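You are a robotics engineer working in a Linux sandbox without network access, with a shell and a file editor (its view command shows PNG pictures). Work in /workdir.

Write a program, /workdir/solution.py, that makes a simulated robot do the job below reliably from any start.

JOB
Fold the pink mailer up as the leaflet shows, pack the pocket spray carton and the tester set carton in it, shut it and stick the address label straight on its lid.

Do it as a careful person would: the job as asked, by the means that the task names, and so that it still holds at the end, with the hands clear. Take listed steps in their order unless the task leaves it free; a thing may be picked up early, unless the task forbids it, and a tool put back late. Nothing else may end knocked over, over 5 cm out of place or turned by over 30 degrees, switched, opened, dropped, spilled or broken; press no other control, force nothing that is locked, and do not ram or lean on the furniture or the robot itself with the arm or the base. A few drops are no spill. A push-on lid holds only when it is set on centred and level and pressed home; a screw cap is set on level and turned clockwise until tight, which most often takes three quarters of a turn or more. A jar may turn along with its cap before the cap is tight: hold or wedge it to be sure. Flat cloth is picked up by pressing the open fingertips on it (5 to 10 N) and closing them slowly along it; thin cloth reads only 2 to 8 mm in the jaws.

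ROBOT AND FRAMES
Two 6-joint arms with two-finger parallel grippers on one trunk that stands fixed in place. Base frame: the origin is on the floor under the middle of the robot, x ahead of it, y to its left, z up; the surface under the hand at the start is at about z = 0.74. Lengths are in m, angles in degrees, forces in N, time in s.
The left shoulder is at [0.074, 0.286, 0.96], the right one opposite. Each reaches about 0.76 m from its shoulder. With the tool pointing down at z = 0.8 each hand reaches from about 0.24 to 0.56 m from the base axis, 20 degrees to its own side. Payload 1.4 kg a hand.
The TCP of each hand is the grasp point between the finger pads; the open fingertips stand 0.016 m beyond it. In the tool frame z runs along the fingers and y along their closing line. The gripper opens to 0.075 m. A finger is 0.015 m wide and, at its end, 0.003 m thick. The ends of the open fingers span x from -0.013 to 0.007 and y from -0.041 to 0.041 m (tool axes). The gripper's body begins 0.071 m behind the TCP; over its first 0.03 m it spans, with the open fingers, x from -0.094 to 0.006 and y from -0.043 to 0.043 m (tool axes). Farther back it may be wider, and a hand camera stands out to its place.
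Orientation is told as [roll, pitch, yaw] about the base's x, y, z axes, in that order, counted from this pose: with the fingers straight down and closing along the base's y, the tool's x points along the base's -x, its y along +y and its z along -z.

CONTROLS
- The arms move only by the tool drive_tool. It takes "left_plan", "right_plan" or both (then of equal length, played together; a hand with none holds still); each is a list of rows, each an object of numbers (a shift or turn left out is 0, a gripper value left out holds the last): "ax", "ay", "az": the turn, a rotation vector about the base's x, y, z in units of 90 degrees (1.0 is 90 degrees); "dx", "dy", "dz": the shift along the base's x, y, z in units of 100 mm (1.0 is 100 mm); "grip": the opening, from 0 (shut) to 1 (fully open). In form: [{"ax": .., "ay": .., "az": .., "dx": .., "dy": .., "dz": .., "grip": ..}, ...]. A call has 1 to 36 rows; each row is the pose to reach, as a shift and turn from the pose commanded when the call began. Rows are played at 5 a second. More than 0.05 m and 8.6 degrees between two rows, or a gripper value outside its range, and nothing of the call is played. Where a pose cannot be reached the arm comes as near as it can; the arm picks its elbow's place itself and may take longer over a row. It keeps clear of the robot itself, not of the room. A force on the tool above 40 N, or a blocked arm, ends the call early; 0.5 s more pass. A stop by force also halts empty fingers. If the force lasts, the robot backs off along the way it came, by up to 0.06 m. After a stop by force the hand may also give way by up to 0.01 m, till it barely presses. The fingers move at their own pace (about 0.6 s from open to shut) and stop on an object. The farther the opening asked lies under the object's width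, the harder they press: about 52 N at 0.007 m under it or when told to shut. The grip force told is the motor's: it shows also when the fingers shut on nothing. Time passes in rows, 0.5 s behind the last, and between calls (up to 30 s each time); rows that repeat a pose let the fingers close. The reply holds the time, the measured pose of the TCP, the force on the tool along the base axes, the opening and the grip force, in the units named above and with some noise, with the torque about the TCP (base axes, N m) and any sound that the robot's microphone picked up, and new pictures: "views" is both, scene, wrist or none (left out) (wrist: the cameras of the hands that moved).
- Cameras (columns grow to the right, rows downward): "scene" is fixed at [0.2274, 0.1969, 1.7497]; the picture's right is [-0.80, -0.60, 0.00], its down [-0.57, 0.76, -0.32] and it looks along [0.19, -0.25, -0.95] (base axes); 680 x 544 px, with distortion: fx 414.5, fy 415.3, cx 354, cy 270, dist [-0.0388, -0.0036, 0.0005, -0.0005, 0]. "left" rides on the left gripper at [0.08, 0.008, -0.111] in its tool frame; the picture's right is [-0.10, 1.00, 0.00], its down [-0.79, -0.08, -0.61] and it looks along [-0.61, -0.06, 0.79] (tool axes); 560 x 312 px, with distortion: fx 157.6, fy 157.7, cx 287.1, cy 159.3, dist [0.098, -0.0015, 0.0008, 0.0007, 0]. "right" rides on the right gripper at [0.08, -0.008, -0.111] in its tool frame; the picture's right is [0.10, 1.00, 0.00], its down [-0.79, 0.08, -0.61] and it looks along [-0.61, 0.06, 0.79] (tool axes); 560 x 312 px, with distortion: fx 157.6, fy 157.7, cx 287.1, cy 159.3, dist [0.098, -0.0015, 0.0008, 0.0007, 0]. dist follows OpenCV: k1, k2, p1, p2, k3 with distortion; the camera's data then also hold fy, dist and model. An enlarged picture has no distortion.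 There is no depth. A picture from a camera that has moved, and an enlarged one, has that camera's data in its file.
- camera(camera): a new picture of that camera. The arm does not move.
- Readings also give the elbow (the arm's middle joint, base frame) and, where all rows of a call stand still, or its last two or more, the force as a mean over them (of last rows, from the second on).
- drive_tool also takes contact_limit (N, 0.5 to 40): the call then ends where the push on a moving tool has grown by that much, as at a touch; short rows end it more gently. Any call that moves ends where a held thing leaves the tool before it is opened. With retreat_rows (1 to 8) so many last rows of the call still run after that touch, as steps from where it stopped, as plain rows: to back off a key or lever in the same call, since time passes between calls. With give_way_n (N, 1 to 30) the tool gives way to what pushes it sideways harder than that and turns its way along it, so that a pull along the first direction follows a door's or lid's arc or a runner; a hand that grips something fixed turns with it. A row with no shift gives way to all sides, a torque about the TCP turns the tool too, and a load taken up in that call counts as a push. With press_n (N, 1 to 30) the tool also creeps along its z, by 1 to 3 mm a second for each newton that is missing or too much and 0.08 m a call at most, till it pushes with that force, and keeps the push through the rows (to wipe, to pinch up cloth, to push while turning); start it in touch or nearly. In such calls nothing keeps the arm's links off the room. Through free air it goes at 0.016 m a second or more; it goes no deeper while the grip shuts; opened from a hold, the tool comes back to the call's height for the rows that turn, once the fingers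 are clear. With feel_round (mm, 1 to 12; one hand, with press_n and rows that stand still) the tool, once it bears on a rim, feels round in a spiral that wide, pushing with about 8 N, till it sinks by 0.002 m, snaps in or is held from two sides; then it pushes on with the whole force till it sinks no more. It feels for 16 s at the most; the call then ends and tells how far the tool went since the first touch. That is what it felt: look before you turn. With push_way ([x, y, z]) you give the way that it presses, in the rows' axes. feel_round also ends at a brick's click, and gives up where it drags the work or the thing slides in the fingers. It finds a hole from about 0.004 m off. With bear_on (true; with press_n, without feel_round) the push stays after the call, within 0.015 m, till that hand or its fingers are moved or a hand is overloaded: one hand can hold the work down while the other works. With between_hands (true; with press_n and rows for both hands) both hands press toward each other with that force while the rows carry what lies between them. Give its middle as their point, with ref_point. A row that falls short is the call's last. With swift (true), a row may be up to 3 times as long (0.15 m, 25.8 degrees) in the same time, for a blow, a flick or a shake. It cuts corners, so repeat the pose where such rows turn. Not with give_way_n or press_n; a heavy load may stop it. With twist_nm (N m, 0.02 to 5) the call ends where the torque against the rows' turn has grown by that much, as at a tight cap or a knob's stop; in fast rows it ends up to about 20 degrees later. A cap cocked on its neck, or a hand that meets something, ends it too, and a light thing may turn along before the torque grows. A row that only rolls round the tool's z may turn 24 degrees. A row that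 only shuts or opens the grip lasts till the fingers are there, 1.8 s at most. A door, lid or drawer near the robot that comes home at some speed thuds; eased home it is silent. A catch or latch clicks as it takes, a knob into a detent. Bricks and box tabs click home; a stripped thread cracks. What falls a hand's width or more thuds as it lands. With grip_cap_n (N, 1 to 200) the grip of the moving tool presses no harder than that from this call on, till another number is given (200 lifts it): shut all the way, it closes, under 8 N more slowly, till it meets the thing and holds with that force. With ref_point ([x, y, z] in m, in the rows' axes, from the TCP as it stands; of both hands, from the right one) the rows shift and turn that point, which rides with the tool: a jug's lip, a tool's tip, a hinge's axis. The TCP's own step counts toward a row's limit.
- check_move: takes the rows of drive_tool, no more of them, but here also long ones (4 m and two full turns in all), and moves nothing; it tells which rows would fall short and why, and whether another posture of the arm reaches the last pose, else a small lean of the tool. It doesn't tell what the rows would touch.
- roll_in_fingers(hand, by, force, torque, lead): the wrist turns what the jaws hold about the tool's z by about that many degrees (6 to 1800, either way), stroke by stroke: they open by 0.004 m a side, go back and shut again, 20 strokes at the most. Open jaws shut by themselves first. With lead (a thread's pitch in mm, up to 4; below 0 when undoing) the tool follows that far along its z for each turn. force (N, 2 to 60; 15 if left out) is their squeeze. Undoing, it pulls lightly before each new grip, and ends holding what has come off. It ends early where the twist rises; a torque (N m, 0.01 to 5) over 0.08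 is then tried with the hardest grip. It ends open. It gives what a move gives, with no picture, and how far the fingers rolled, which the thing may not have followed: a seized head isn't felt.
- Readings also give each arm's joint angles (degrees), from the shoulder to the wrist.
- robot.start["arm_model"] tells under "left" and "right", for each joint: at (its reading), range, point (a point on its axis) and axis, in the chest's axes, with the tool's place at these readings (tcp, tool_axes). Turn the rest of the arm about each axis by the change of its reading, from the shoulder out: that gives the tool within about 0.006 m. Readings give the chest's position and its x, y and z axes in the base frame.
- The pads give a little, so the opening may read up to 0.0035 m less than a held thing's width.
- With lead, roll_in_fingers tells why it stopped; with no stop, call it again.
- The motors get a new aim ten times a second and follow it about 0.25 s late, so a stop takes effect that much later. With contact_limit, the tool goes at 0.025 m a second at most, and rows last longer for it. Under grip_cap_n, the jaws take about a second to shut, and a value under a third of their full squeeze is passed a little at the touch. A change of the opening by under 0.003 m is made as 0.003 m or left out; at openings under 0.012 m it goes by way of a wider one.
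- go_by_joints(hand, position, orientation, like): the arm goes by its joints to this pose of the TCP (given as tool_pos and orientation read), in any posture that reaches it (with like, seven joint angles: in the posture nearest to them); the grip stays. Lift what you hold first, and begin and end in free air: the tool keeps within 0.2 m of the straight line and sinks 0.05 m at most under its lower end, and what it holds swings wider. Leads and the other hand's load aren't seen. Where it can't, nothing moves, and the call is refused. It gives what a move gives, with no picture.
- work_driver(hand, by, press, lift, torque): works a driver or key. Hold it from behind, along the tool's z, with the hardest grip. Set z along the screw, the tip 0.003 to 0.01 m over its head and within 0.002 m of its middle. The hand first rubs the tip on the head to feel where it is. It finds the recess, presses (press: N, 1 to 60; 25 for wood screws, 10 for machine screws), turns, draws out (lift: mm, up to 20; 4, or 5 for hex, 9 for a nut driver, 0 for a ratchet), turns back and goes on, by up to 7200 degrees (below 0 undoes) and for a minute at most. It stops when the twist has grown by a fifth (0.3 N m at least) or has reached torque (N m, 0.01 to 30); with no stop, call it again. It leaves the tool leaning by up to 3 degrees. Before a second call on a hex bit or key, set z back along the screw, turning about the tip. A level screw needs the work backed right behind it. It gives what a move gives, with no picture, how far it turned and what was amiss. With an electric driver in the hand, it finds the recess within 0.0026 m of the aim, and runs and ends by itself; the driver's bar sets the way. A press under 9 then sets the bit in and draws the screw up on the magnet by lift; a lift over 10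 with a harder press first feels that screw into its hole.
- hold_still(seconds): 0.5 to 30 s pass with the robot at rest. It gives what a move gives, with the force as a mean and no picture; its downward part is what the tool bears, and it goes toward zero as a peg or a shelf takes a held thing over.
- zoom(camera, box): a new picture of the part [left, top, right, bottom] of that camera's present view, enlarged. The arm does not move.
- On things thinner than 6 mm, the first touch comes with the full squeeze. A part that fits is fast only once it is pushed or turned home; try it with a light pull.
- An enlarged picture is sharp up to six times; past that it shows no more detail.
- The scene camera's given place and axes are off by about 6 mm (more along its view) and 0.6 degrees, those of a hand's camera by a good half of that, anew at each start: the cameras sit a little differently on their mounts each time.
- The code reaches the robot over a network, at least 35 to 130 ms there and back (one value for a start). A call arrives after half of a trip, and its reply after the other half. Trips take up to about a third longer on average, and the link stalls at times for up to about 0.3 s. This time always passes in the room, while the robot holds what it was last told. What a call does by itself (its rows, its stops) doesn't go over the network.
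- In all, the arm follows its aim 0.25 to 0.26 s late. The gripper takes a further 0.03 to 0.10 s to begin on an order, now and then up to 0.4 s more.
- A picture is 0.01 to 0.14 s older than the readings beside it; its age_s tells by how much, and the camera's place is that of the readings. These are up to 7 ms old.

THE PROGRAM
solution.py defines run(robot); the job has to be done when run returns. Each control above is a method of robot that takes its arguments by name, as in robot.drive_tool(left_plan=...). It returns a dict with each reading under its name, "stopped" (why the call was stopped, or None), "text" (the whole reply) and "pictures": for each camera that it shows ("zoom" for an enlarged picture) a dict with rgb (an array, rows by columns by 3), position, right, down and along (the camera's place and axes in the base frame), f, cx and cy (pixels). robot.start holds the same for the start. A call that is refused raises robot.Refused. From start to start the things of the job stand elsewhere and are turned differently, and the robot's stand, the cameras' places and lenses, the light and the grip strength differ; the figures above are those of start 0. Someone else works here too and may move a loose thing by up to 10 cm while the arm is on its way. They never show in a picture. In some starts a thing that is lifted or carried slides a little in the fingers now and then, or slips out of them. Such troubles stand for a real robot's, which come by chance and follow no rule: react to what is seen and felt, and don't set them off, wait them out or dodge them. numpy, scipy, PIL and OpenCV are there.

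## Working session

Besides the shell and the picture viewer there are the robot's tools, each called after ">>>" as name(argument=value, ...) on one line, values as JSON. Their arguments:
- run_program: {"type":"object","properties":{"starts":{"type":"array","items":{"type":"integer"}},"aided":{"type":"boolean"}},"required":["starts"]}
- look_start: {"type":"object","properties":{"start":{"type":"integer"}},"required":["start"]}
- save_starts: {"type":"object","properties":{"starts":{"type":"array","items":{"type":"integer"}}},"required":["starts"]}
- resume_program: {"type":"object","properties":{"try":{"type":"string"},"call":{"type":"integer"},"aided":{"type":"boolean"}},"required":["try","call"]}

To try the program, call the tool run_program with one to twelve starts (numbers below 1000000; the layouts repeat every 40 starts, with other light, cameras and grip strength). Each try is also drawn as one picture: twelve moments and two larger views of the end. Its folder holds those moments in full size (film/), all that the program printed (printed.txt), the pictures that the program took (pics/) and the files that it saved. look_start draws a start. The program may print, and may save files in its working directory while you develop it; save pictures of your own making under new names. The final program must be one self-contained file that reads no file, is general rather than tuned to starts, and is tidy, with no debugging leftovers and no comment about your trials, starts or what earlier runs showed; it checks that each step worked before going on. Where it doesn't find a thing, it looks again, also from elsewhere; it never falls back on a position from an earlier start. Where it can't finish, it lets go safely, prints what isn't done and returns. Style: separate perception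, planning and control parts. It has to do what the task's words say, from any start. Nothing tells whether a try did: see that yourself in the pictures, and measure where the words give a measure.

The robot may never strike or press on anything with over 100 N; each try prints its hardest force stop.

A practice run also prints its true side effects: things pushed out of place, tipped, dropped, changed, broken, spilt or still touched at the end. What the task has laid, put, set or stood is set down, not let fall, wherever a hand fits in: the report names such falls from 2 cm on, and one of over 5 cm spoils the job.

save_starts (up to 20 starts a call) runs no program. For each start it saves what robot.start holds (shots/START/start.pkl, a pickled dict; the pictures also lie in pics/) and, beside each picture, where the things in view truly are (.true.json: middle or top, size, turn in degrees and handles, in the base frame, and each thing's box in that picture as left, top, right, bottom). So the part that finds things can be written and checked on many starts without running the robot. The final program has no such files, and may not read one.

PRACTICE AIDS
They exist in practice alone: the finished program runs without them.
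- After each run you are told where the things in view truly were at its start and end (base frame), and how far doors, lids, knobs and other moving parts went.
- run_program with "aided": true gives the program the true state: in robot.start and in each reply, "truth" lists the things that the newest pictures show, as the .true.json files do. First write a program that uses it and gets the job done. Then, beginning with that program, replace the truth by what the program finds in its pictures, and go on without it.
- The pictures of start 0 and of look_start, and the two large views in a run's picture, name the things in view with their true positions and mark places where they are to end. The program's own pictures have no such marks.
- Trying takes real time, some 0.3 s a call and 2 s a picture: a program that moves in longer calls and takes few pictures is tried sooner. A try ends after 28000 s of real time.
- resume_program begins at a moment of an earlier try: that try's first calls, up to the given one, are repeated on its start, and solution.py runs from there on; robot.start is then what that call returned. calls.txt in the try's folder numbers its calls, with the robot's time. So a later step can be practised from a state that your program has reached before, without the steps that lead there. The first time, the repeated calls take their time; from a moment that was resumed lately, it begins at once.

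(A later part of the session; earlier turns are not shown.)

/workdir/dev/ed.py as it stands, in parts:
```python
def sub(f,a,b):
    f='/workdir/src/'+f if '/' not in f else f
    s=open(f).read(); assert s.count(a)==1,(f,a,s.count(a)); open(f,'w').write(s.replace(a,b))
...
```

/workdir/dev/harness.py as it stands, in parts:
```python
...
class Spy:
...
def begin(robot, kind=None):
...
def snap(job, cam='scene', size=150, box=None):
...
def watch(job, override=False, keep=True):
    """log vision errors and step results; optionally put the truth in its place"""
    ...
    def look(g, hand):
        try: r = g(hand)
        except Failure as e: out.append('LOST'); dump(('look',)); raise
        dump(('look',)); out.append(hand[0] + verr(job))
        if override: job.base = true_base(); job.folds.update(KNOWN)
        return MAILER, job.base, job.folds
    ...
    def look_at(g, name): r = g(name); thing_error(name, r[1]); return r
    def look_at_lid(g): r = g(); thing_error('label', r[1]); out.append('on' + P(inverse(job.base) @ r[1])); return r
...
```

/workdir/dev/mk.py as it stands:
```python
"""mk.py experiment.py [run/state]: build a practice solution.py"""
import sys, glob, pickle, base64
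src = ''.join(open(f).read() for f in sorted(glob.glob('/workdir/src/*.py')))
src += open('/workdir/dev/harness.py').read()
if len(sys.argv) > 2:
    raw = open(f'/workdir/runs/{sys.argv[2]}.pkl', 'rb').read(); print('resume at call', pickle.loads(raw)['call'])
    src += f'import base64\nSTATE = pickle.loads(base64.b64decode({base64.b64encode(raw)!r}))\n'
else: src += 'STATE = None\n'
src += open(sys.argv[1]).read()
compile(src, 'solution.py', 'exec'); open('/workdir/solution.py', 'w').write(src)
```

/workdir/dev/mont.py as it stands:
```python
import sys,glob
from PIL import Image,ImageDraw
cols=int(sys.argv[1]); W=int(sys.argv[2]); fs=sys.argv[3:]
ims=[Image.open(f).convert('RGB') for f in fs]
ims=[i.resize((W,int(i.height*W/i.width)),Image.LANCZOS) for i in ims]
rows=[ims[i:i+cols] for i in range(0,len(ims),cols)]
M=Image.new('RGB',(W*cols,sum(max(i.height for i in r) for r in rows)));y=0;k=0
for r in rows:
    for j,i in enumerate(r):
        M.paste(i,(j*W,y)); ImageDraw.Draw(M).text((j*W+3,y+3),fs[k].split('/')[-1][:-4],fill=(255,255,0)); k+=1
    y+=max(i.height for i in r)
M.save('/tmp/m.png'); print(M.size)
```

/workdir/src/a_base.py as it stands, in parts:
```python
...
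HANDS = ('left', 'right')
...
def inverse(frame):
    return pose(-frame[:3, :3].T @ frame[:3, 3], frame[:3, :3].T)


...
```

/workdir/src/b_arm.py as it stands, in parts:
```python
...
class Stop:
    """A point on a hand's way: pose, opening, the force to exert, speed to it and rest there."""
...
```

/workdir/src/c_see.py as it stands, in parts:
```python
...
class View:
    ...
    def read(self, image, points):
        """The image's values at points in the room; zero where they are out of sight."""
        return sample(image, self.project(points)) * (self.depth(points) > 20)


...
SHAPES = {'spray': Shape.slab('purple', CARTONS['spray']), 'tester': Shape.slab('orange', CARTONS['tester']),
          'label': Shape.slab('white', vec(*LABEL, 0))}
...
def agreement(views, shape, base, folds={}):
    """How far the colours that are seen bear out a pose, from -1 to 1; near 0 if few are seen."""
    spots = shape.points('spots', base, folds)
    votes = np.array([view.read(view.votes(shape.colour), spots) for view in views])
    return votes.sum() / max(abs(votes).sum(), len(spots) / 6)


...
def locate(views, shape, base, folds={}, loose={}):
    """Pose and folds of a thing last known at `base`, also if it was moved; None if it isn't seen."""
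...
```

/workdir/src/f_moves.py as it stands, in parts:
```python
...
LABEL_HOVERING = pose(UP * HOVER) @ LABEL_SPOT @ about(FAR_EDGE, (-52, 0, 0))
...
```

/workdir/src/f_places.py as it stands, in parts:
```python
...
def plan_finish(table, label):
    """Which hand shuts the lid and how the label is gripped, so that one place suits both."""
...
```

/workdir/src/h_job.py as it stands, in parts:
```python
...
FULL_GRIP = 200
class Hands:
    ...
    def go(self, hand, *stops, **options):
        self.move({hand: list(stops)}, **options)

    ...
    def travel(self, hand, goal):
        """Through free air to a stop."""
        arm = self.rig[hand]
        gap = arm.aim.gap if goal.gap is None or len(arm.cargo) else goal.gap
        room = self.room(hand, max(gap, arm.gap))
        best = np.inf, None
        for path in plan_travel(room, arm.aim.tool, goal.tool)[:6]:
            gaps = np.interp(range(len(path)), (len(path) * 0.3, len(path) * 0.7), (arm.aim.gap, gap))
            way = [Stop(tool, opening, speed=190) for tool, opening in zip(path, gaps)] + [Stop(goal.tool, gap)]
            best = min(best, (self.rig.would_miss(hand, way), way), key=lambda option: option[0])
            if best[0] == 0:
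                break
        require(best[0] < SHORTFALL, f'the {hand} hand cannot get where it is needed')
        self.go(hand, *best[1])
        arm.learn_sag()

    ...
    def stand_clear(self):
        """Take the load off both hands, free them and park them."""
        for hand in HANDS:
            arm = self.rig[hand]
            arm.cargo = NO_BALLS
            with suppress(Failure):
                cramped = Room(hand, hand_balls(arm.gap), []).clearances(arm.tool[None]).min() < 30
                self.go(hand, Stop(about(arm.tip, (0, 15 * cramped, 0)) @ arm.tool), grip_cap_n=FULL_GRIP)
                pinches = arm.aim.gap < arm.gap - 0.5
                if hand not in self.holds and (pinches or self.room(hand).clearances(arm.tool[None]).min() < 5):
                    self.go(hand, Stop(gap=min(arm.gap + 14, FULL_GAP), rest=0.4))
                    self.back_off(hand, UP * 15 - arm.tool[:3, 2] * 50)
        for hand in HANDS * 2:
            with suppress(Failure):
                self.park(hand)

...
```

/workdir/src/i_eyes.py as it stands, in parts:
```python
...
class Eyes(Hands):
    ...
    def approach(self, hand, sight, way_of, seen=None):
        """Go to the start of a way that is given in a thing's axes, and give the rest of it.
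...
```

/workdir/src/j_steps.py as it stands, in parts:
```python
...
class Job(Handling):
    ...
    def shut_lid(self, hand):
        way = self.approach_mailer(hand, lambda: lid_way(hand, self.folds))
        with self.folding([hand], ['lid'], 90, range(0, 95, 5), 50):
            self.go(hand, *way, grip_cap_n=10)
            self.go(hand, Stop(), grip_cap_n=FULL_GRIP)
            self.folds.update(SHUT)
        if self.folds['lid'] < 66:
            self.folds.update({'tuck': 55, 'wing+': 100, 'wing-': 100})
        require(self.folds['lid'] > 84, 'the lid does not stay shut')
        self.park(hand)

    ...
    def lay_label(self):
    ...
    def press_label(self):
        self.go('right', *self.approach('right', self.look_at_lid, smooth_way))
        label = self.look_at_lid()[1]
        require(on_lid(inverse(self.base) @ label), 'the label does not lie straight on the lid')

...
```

```bash
cd /workdir && ls runs | tail -5; ls runs/155*; tail -22 runs/155*/calls.txt | cut -c1-260; tail -20 runs/155*/printed.txt | cut -c1-200; sed -n 105,135p src/f_places.py; grep -n "FEEDER\|^LABEL" src/*.py | head
```

```text
151_start18
152_start18
153_start18
154_start18
155_start18
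calls.txt
film
film.png
pics
printed.txt
snaps.png
solution.py
view0559.pkl
view0565.pkl
562 1158.8 s camera
563 1159.1 s check_move
564 1165.0 s drive_tool
565 1165.1 s camera
566 1165.5 s check_move
567 1171.4 s drive_tool
568 1171.6 s camera
569 1171.9 s check_move
570 1177.8 s drive_tool
571 1177.9 s camera
572 1180.0 s drive_tool
573 1180.1 s zoom
574 1181.4 s drive_tool
575 1181.5 s zoom
576 1183.1 s drive_tool
577 1183.2 s zoom
578 1184.3 s drive_tool
579 1184.4 s zoom
580 1186.3 s drive_tool
581 1186.4 s zoom
582 1187.7 s drive_tool
583 1187.8 s zoom
65 0 -1
[-5.2 -2.7  8.5]
0 [ -0.2 -47.5 -17.1] lag [ 0.4 -1.4  0.1] F [-0.1 -1.8  2. ] g59
1 [  1.4 -31.9 -18.7] lag [-1.3  1.   1.8] F [-0.6 -2.   3.3] g59
2 [  2.3 -37.2  -7.3] lag [-2.2  2.7  2. ] F [-0.6 -1.8  2.8] g38
3 [  2.4 -31.3   0. ] lag [-2.3  2.4  2.3] F [-0.7 -2.2  3.3] g20
4 [  0.7 -18.    9.5] lag [-0.7 -2.3  0.4] F [-0.7 -2.8  3.6] g0
5 [  2.  -14.1  23.9] lag [-2.  -1.1  1. ] F [-0.8 -2.4  3.2] g0
    ways = {each: holding_way(each, 'tuck', TRAY) + wing_way(each) for each in HANDS}
    ways[hand] += tuck_way(hand) + lid_way(hand, {'tuck': 48})
    ways[OTHER[hand]] += anchor_way(OTHER[hand])
    if grip:
        ways['right'] += [stop.placed(LABEL_SPOT) for stop in grip.lay_way()]
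    return Stage(LID_AWAY, TRAY, ways)


def plan_label(table, label, bases):
    """The grip that best takes the label and lays it on the mailer at one of these poses.

    Gives the grips with their costs at each pose."""
    options = []
    for flip in (-1, 1):
        for askew in range(-60, 61, 15):
            def taking(slope):
                grip = LabelGrip(slope, askew, flip)
                tools = label @ np.array([stop.tool for stop in grip.take_way()])
                trunk = Room('right', hand_balls(40), []).clearances(tools).min()
                return (shortfall(joint_room('right', tools).min(), 10, 2.5) + shortfall(trunk, 15, 4)
                        + ((slope - 58) / 8) ** 2 + (askew / 25) ** 2), slope

            cost, slope = min(map(taking, range(40, 76, 5)))
            options.append((cost, LabelGrip(slope, askew, flip)))
    rated = []
    for cost, grip in sorted(options, key=lambda option: option[0])[:8]:
        stage = Stage(LID_AWAY, SHUT, {'right': [stop.placed(LABEL_SPOT) for stop in grip.lay_way()]})
        rated.append((grip, cost + sum(stage.costs(bases, table, {'label': label}).values())))
    return rated


src/a_base.py:191:LABEL = vec(60, 80)
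src/a_base.py:192:FEEDER = vec(120, 118, 75)
src/a_base.py:193:FEEDER_BEHIND_LABEL = 43.0
src/e_plan.py:48:        return Block.standing(place @ pose((0, FEEDER_BEHIND_LABEL, -FEEDER[2])), FEEDER)
src/f_moves.py:329:LABEL_SPOT = pose((20, 2, WALL + CARD))
src/f_moves.py:331:LABEL_HOVERING = pose(UP * HOVER) @ LABEL_SPOT @ about(FAR_EDGE, (-52, 0, 0))
src/i_eyes.py:71:            self.places[name] = self.find(SHAPES[name], range(-180, 0, 9), views, ['right'], TABLE + FEEDER[2], 0.72)
```

```bash
cd /workdir && cat > dev/x2.py <<'E'
def run(robot):
    job = begin(robot); OPT['stop'] = True
    for hand in HANDS:
        def d(*gaps, **o):
            r = robot.drive_tool(**{hand + '_plan': [dict(grip=g / 75) for g in gaps]}, **o); return round(r[hand + '_finger_gap'] * 1000, 1)
        out = []
        for name, gaps in (('1row', [26]), ('6', np.linspace(59, 26, 7)[1:]), ('12', np.linspace(59, 26, 13)[1:]), ('6+3', list(np.linspace(59, 26, 7)[1:]) + [26] * 3)):
            d(59, 59, 59, 59, 59, 59)
            out.append((name, d(*gaps), d(26), d(26)))
        print(hand, out)
        d(59, 59, 59, 59, 59, 59)
        def e(*gaps):
            r = robot.drive_tool(**{hand + '_plan': [dict(grip=g / 75, dz=0.03 * (k + 1)) for k, g in enumerate(gaps)]}); return round(r[hand + '_finger_gap'] * 1000, 1)
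        print(' moving', e(*np.linspace(59, 26, 7)[1:]), e(*np.linspace(26, 12, 4)[1:]), d(12))
E
python dev/mk.py dev/x2.py 144_start18/s20
```

```text
resume at call 554
```

>>> resume_program(try="144_start18", call=554, aided=true)

```text
start 18: the program ran to its end; ended at 1207 s after 42 calls; force stops 0; side effects: none; picture: runs/156_start18/film.png
truly, at the start (base frame, m): pink mailer middle [0.431, 0.048, 0.741], turned -116.0 degrees; pocket spray carton middle [0.38, 0.272, 0.749], turned -138.0 degrees; pink mailer inside top [0.434, 0.047, 0.742], turned -116.0 degrees; tester set carton middle [0.62, 0.22, 0.748], turned 113.0 degrees; address label middle [0.298, -0.241, 0.815], turned -87.0 degrees; pink mailer right inner wall middle [0.351, -0.113, 0.741], turned to -0.0 degrees (shut 90.0, open 0.0); pink mailer right wall top middle [0.365, -0.085, 0.741], turned to -0.0 degrees (shut 90.0, open 0.0); pink mailer right outer wall middle [0.379, -0.056, 0.741], turned to -0.0 degrees (shut 90.0, open 0.0); label feeder middle [0.341, -0.239, 0.777], turned -87.0 degrees; pink mailer right front ear middle [0.313, -0.012, 0.741], turned to -0.0 degrees (shut 90.0, open 0.0); pink mailer left front ear middle [0.407, 0.179, 0.741], turned to -0.0 degrees (shut 90.0, open 0.0); pink mailer right back ear middle [0.454, -0.082, 0.741], turned to 0.0 degrees (shut 90.0, open 0.0); pink mailer front wall middle [0.359, 0.084, 0.741], turned to 0.0 degrees (shut 90.0, open 0.0); pink mailer left outer wall middle [0.482, 0.153, 0.741], turned to -0.0 degrees (shut 90.0, open 0.0); pink mailer left wall top middle [0.497, 0.182, 0.741], turned to -0.0 degrees (shut 90.0, open 0.0); pink mailer left inner wall middle [0.511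, 0.21, 0.741], turned to -0.0 degrees (shut 90.0, open 0.0)
truly, at the end (base frame, m): pink mailer middle [0.398, 0.017, 0.741], turned -88.0 degrees; address label middle [0.298, -0.241, 0.815], turned -87.0 degrees; label feeder middle [0.341, -0.239, 0.777], turned -87.0 degrees
truly, parts that move: pink mailer right inner wall turns from 90 (shut) to 0 (open) degrees: -0 at the start, -0 to -0 on the way, -0 at the end; pink mailer right wall top turns from 90 (shut) to 0 (open) degrees: -0 at the start, -0 to 92.4 on the way, 92.4 at the end; pink mailer right outer wall turns from 90 (shut) to 0 (open) degrees: -0 at the start, -0 to -0 on the way, -0 at the end; pink mailer right front ear turns from 90 (shut) to 0 (open) degrees: -0 at the start, -0 to -0 on the way, -0 at the end; pink mailer left front ear turns from 90 (shut) to 0 (open) degrees: -0 at the start, -0 to -0 on the way, -0 at the end; pink mailer right back ear turns from 90 (shut) to 0 (open) degrees: 0 at the start, 0 to 0 on the way, 0 at the end; pink mailer front wall turns from 90 (shut) to 0 (open) degrees: 0 at the start, 0 to 0 on the way, 0 at the end; pink mailer left outer wall turns from 90 (shut) to 0 (open) degrees: -0 at the start, -0 to -0 on the way, -0 at the end
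left [('1row', 26.1, 26.1, 26.1), ('6', 26.1, 26.1, 26.1), ('12', 26.1, 26.1, 26.1), ('6+3', 26.1, 26.1, 26.1)]
 moving 26.5 12.5 12.5
right [('1row', 26.1, 26.1, 26.1), ('6', 26.1, 26.1, 26.1), ('12', 25.0, 25.0, 25.0), ('6+3', 25.0, 25.0, 25.0)]
 moving 35.1 17.2 10.9
```

```bash
cd /workdir && cat > dev/x2.py <<'E'
def run(robot):
    job = begin(robot); OPT['stop'] = True
    for hand in HANDS:
        def d(*gaps, **o):
            r = robot.drive_tool(**{hand + '_plan': [dict(grip=g / 75) for g in gaps]}, **o); return round(r[hand + '_finger_gap'] * 1000, 1)
        def e(s, *gaps, **o):
            r = robot.drive_tool(**{hand + '_plan': [dict(grip=g / 75, dz=s * 0.03 * (k + 1)) for k, g in enumerate(gaps)]}, **o); return round(r[hand + '_finger_gap'] * 1000, 1)
        for cap in (None, 200, 10, 200):
            out = []
            for s in (1, -1, 1, -1):
                e(s, 59, 59, 59, 59, 59, 59, **({'grip_cap_n': cap} if cap else {}))
                out.append((e(-s, *np.linspace(59, 26, 7)[1:]), e(s, *np.linspace(26, 12, 4)[1:])))
            print(hand, cap, out)
E
python dev/mk.py dev/x2.py 144_start18/s20
```

```text
resume at call 554
```

>>> resume_program(try="144_start18", call=554, aided=true)

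```text
start 18: the program ran to its end; ended at 1301 s after 98 calls; force stops 0; side effects: none; picture: runs/157_start18/film.png
truly, at the start (base frame, m): pink mailer middle [0.431, 0.048, 0.741], turned -116.0 degrees; pocket spray carton middle [0.38, 0.272, 0.749], turned -138.0 degrees; pink mailer inside top [0.434, 0.047, 0.742], turned -116.0 degrees; tester set carton middle [0.62, 0.22, 0.748], turned 113.0 degrees; address label middle [0.298, -0.241, 0.815], turned -87.0 degrees; pink mailer right inner wall middle [0.351, -0.113, 0.741], turned to -0.0 degrees (shut 90.0, open 0.0); pink mailer right wall top middle [0.365, -0.085, 0.741], turned to -0.0 degrees (shut 90.0, open 0.0); pink mailer right outer wall middle [0.379, -0.056, 0.741], turned to -0.0 degrees (shut 90.0, open 0.0); label feeder middle [0.341, -0.239, 0.777], turned -87.0 degrees; pink mailer right front ear middle [0.313, -0.012, 0.741], turned to -0.0 degrees (shut 90.0, open 0.0); pink mailer left front ear middle [0.407, 0.179, 0.741], turned to -0.0 degrees (shut 90.0, open 0.0); pink mailer right back ear middle [0.454, -0.082, 0.741], turned to 0.0 degrees (shut 90.0, open 0.0); pink mailer front wall middle [0.359, 0.084, 0.741], turned to 0.0 degrees (shut 90.0, open 0.0); pink mailer left outer wall middle [0.482, 0.153, 0.741], turned to -0.0 degrees (shut 90.0, open 0.0); pink mailer left wall top middle [0.497, 0.182, 0.741], turned to -0.0 degrees (shut 90.0, open 0.0); pink mailer left inner wall middle [0.511, 0.21, 0.741], turned to -0.0 degrees (shut 90.0, open 0.0)
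truly, at the end (base frame, m): pink mailer middle [0.398, 0.017, 0.741], turned -88.0 degrees; address label middle [0.298, -0.241, 0.815], turned -87.0 degrees; label feeder middle [0.341, -0.239, 0.777], turned -87.0 degrees; pink mailer left wall top middle [0.395, 0.101, 0.8], turned to 83.5 degrees (shut 90.0, open 0.0); pink mailer right wall top middle [0.401, -0.068, 0.8], turned to 92.4 degrees (shut 90.0, open 0.0)
truly, parts that move: pink mailer right inner wall turns from 90 (shut) to 0 (open) degrees: -0 at the start, -0 to -0 on the way, -0 at the end; pink mailer right wall top turns from 90 (shut) to 0 (open) degrees: -0 at the start, -0 to 92.4 on the way, 92.4 at the end; pink mailer right outer wall turns from 90 (shut) to 0 (open) degrees: -0 at the start, -0 to -0 on the way, -0 at the end; pink mailer right front ear turns from 90 (shut) to 0 (open) degrees: -0 at the start, -0 to -0 on the way, -0 at the end; pink mailer left front ear turns from 90 (shut) to 0 (open) degrees: -0 at the start, -0 to -0 on the way, -0 at the end; pink mailer right back ear turns from 90 (shut) to 0 (open) degrees: 0 at the start, 0 to 0 on the way, 0 at the end; pink mailer front wall turns from 90 (shut) to 0 (open) degrees: 0 at the start, 0 to 0 on the way, 0 at the end; pink mailer left outer wall turns from 90 (shut) to 0 (open) degrees: -0 at the start, -0 to -0 on the way, -0 at the end
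left None [(26.1, 12.1), (26.1, 12.1), (25.7, 11.7), (25.7, 12.1)]
left 200 [(25.7, 12.1), (25.7, 11.7), (26.1, 12.1), (26.1, 12.1)]
left 10 [(33.5, 15.6), (33.5, 15.6), (35.5, 14.4), (35.1, 14.0)]
left 200 [(25.7, 11.7), (26.5, 12.5), (26.5, 11.7), (25.7, 12.1)]
right None [(31.6, 13.7), (35.1, 14.0), (35.5, 14.4), (35.5, 16.0)]
right 200 [(26.5, 11.7), (26.5, 12.5), (26.5, 12.5), (25.7, 11.7)]
right 10 [(33.5, 12.5), (35.5, 17.5), (32.4, 14.4), (30.4, 14.0)]
right 200 [(25.7, 11.7), (25.7, 11.7), (25.4, 12.5), (26.1, 12.5)]
```

```bash
cd /workdir && cat > /tmp/e.py <<'E'
exec(open('/workdir/dev/ed.py').read())
sub('h_job.py', """        self.go(hand, *best[1])
""", """        self.go(hand, *best[1], **({} if len(arm.cargo) else {'grip_cap_n': FULL_GRIP}))
""")
sub('h_job.py', """@ arm.tool), grip_cap_n=FULL_GRIP)""", """@ arm.tool))""")
sub('j_steps.py', """            self.go(hand, Stop(), grip_cap_n=FULL_GRIP)
""", "")
E
python /tmp/e.py; sed -n '/^def agreement/,/^def fit_fold/p' src/c_see.py
cat > dev/x2.py <<'E'
def run(robot):
    job = begin(robot); watch(job); OPT['stop'] = True
    g = job.label_grip = plan_finish(job.table, job.places['label'])[1]; a = job.rig['right']; print(g.slope, g.askew, g.flip)
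    job.look('right')
    way = job.approach('right', lambda: job.look_at('label'), g.take_way)
    v = job.rig.view('right'); print('before', agreement([v], SHAPES['label'], job.places['label']))
    job.go('right', *way[:5]); snap(job, 'right', box=(235, 110, 345, 195))
    job.go('right', *way[5:])
    v = job.rig.view('right'); print('after', agreement([v], SHAPES['label'], job.places['label']), locate([v], SHAPES['label'], job.places['label']))
    snap(job, 'right')
    job.lay_label()
    agreed, view, found, base = job.dbg
    print('agreed', agreed, 'found', (inverse(base @ LABEL_HOVERING) @ found)[:3, 3], 'base', (inverse(job.base) @ base)[:3, 3])
    job.press_label()
    print('laid', (inverse(job.base) @ job.look_at_lid()[1])[:3, 3])
    job.stand_clear()
E
python dev/mk.py dev/x2.py 144_start18/s20
```

```text
def agreement(views, shape, base, folds={}):
    """How far the colours that are seen bear out a pose, from -1 to 1; near 0 if few are seen."""
    spots = shape.points('spots', base, folds)
    votes = np.array([view.read(view.votes(shape.colour), spots) for view in views])
    return votes.sum() / max(abs(votes).sum(), len(spots) / 6)


def explained(views, shape, base, folds):
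    """The pixels of the thing's colour that a pose accounts for, less those of others that it covers."""
    return sum((view.votes(shape.colour) * shape.silhouette(view, shape.frames(base, folds))).sum() for view in views)


def edge_normals(view, points, ways):
    pixels = view.project(points)
    normals = (view.project(points + ways) - pixels)[:, ::-1] * (1, -1)
    return pixels, normals / (np.linalg.norm(normals, axis=1, keepdims=True) + 1e-9)


def strongest_step(steps, allowed, offsets):
    """Place and size of the best step along each search line, near ones preferred."""
    score = steps * allowed * (1 - 0.3 * abs(offsets) / offsets[-1])
    line = np.arange(len(steps))
    best = np.clip(score.argmax(1), 1, len(offsets) - 2)
    before, at, after = (steps[line, best + k] for k in (-1, 0, 1))
    fine = np.clip(0.5 * (before - after) / np.minimum(before - 2 * at + after, -1e-6), -1, 1)
    return offsets[best] + fine * (offsets[1] - offsets[0]), score[line, best]


def match_outline(view, shape, frames, reach):
    """Where the outline really lies, within `reach` mm: for each face its points, pixels, normals."""
    mask, matches = shape.silhouette(view, frames), {}
    contrast = np.exp(view.light) if shape.colour == 'white' else view.flush
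    own, other = view.colours[shape.colour], view.background(shape.colour) * view.clear
    for name, face in shape.faces.items():
        points = apply(frames[name], face.edge)
        pixels, normals = edge_normals(view, points, face.ways @ frames[name][:3, :3].T)
        outward = sample(mask, pixels - 2.5 * normals) - sample(mask, pixels + 2.5 * normals)
        used = (abs(outward) > 0.9) & (view.read(view.clear, points) > 0.99)
        if not used.any():
            continue
        points, pixels, normals = points[used], pixels[used], (normals * np.sign(outward)[:, None])[used]
        span = int(np.clip(reach * view.focal[0] / np.median(view.depth(points)), 3, 60))
        offsets = np.arange(-span - 3, span + 3.1, 0.5)
        lines = pixels[:, None] + normals[:, None] * offsets[:, None]
        values = sample(contrast, lines)
        allowed = (sample(own, lines)[:, :-12] > 0.5) & (sample(other, lines)[:, 12:] > 0.5)
        shift, size = strongest_step(values[:, 4:-8] - values[:, 8:-4], allowed, offsets[6:-6])
        outer = np.sign(dot(view.project(points + frames[name][:3, :3] @ face.normal) - pixels, normals))
        local = face.edge[used] + outer[:, None] * face.normal * shape.thickness / 2
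        found = size > 6
        if found.any():
            matches[name] = (local[found], (pixels + normals * shift[:, None])[found], normals[found])
    return matches


def fit_outline(views, shape, model, spread, reach):
    """Fit the values for which `model` gives a pose and folds.

    Gives the values, their information and the number of outline points that agree."""
    values, information, agreed = np.zeros(len(spread)), None, 0
    for part in (1, 0.75, 0.5, 0.3, 0.15, 0.1):
        frames = shape.frames(*model(values))
        matches = [(view, name, *match) for view in views
                   for name, match in match_outline(view, shape, frames, reach * part).items()]
        if sum(len(match[2]) for match in matches) < 12:
            return values, information, 0

        def misfit(trial):
            frames = shape.frames(*model(trial))
            return np.concatenate([dot(view.project(apply(frames[name], local)) - pixels, normals)
                                   for view, name, local, pixels, normals in matches])

        scale = max(0.7, np.median(abs(misfit(values))) * 1.5, 3 * part)
        values, information = solve(misfit, values, spread, scale, rounds=2)
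        agreed = int((abs(misfit(values)) < 1.5).sum())
    return values, information, agreed


def refine(views, shape, base, folds={}, loose={}, reach=14):
    """A closer pose of a thing, its folds with the `loose` ones fitted, and the points that agree."""
    def model(values):
        return base @ flat_shift(values), {**folds, **{
            name: folds.get(name, 0) + change for name, change in zip(loose, values[3:])}}

    values, _, agreed = fit_outline(views, shape, model, [reach / 4, reach / 4, reach / 8, *loose.values()], reach)
    return *model(values), agreed


def refine_with_height(view, shape, place):
    """The pose of a thing as a hand's camera just above it has it, with the hand's own errors."""
    def model(values):
        return place @ pose(UP * values[3]) @ flat_shift(values), {}

    values, _, agreed = fit_outline([view], shape, model, (4, 4, 2, 4), 14)
    return model(values)[0] if agreed > 40 else place


def locate(views, shape, base, folds={}, loose={}):
    """Pose and folds of a thing last known at `base`, also if it was moved; None if it isn't seen."""
    found = refine(views, shape, base, folds, loose)
    if agreement(views, shape, *found[:2]) < 0.93:
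        rough = search(views, shape, yaw_of(base) + np.arange(-36, 37, 6), around(base, 124),
                       base[2, 3], folds)[0]
        other = refine(views, shape, rough, folds, loose)
        if explained(views, shape, *other[:2]) > 1.03 * explained(views, shape, *found[:2]):
            found = other
    return found[:2] if agreement(views, shape, *found[:2]) > 0.7 and found[2] >= 20 else None


def was_moved(views, shape, base, folds={}):
    """Whether pictures from close by, which may show little of a thing, speak against its pose."""
    spots = shape.points('spots', base, folds)
    votes = np.array([view.read(view.votes(shape.colour), spots) for view in views])
    found, _, agreed = refine(views, shape, base, folds)
    return (votes < 0).sum() > 0.12 * max(abs(votes).sum(), 60) or (agreed > 25 and apart(found, base, 50) > 10)


def fold_evidence(view, base, folds):
    """How well a picture bears out the mailer's shape: the area of the right colour, and its edges."""
    frames = panel_frames(base, folds)
    pixel = view.depth(base[:3, 3]) / view.focal[0]
    area = explained([view], MAILER, base, folds) * pixel ** 2
    points = np.vstack([apply(frames[name], face.edge) for name, face in MAILER.faces.items()])
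    ways = np.vstack([face.ways @ frames[name][:3, :3].T for name, face in MAILER.faces.items()])
    seen = view.read(view.clear, points) > 0.99
    for name, face in MAILER.faces.items():
        back = inverse(frames[name])
        seen &= ~face.hides(apply(back, view.frame[:3, 3]), apply(back, points))
    pixels, normals = edge_normals(view, points[seen], ways[seen])
    once = np.unique(np.round(pixels * pixel / CELL), axis=0, return_index=True)[1]
    pixels, normals = pixels[once], normals[once]
    across = sample(view.light, pixels[:, None] + normals[:, None] * np.arange(-3.0, 4)[:, None])
    steps = abs(across[:, 2:] - across[:, :-2]).max(1)
    return area / 40 + (np.minimum(steps / 0.12, 1) - 0.4).sum()


def fit_fold(views, base, folds, loose, creases, angles):
resume at call 554
```

>>> resume_program(try="144_start18", call=554, aided=true)

```text
start 18: the program ran to its end; ended at 1249 s after 51 calls; force stops 0; side effects: none; picture: runs/158_start18/film.png
truly, at the start (base frame, m): pink mailer middle [0.431, 0.048, 0.741], turned -116.0 degrees; pocket spray carton middle [0.38, 0.272, 0.749], turned -138.0 degrees; pink mailer inside top [0.434, 0.047, 0.742], turned -116.0 degrees; tester set carton middle [0.62, 0.22, 0.748], turned 113.0 degrees; address label middle [0.298, -0.241, 0.815], turned -87.0 degrees; pink mailer right inner wall middle [0.351, -0.113, 0.741], turned to -0.0 degrees (shut 90.0, open 0.0); pink mailer right wall top middle [0.365, -0.085, 0.741], turned to -0.0 degrees (shut 90.0, open 0.0); pink mailer right outer wall middle [0.379, -0.056, 0.741], turned to -0.0 degrees (shut 90.0, open 0.0); label feeder middle [0.341, -0.239, 0.777], turned -87.0 degrees; pink mailer right front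 ear middle [0.313, -0.012, 0.741], turned to -0.0 degrees (shut 90.0, open 0.0); pink mailer left front ear middle [0.407, 0.179, 0.741], turned to -0.0 degrees (shut 90.0, open 0.0); pink mailer right back ear middle [0.454, -0.082, 0.741], turned to 0.0 degrees (shut 90.0, open 0.0); pink mailer front wall middle [0.359, 0.084, 0.741], turned to 0.0 degrees (shut 90.0, open 0.0); pink mailer left outer wall middle [0.482, 0.153, 0.741], turned to -0.0 degrees (shut 90.0, open 0.0); pink mailer left wall top middle [0.497, 0.182, 0.741], turned to -0.0 degrees (shut 90.0, open 0.0); pink mailer left inner wall middle [0.511, 0.21, 0.741], turned to -0.0 degrees (shut 90.0, open 0.0)
truly, at the end (base frame, m): pink mailer middle [0.396, 0.017, 0.741], turned -90.0 degrees; address label middle [0.4, -0.006, 0.799], turned -90.0 degrees; label feeder middle [0.341, -0.239, 0.777], turned -87.0 degrees; pink mailer right wall top middle [0.395, -0.068, 0.8], turned to 92.4 degrees (shut 90.0, open 0.0); pink mailer left wall top middle [0.396, 0.101, 0.8], turned to 83.5 degrees (shut 90.0, open 0.0)
truly, parts that move: pink mailer right inner wall turns from 90 (shut) to 0 (open) degrees: -0 at the start, -0 to 86.9 on the way, 86.9 at the end; pink mailer right wall top turns from 90 (shut) to 0 (open) degrees: -0 at the start, -0 to 92.4 on the way, 92.4 at the end; pink mailer right outer wall turns from 90 (shut) to 0 (open) degrees: -0 at the start, -0 to 89.5 on the way, 89.5 at the end; pink mailer right front ear turns from 90 (shut) to 0 (open) degrees: -0 at the start, -0 to 89.4 on the way, 89.4 at the end; pink mailer left front ear turns from 90 (shut) to 0 (open) degrees: -0 at the start, -0 to 89.4 on the way, 89.4 at the end; pink mailer right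 back ear turns from 90 (shut) to 0 (open) degrees: 0 at the start, 0 to 0 on the way, 0 at the end; pink mailer front wall turns from 90 (shut) to 0 (open) degrees: 0 at the start, 0 to 89.4 on the way, 89.4 at the end; pink mailer left outer wall turns from 90 (shut) to 0 (open) degrees: -0 at the start, -0 to 89.6 on the way, 89.6 at the end
65 0 -1
before 0.41054988
after -0.94438493 None
agreed 56 found [ 0.1  1.3 -0.5] base [-2.3  0.7  0. ]
laid [21.8  3.5 60.1]
```

```bash
cd /workdir && python dev/mont.py 2 1300 runs/158_start18/snaps.png $(ls runs/158_start18/film/* | tail -1) && ls runs/158_start18/film | tail -3
```

```text
(2600, 812)
09_1238s.png
10_1249s.png
11_1249s.png
```

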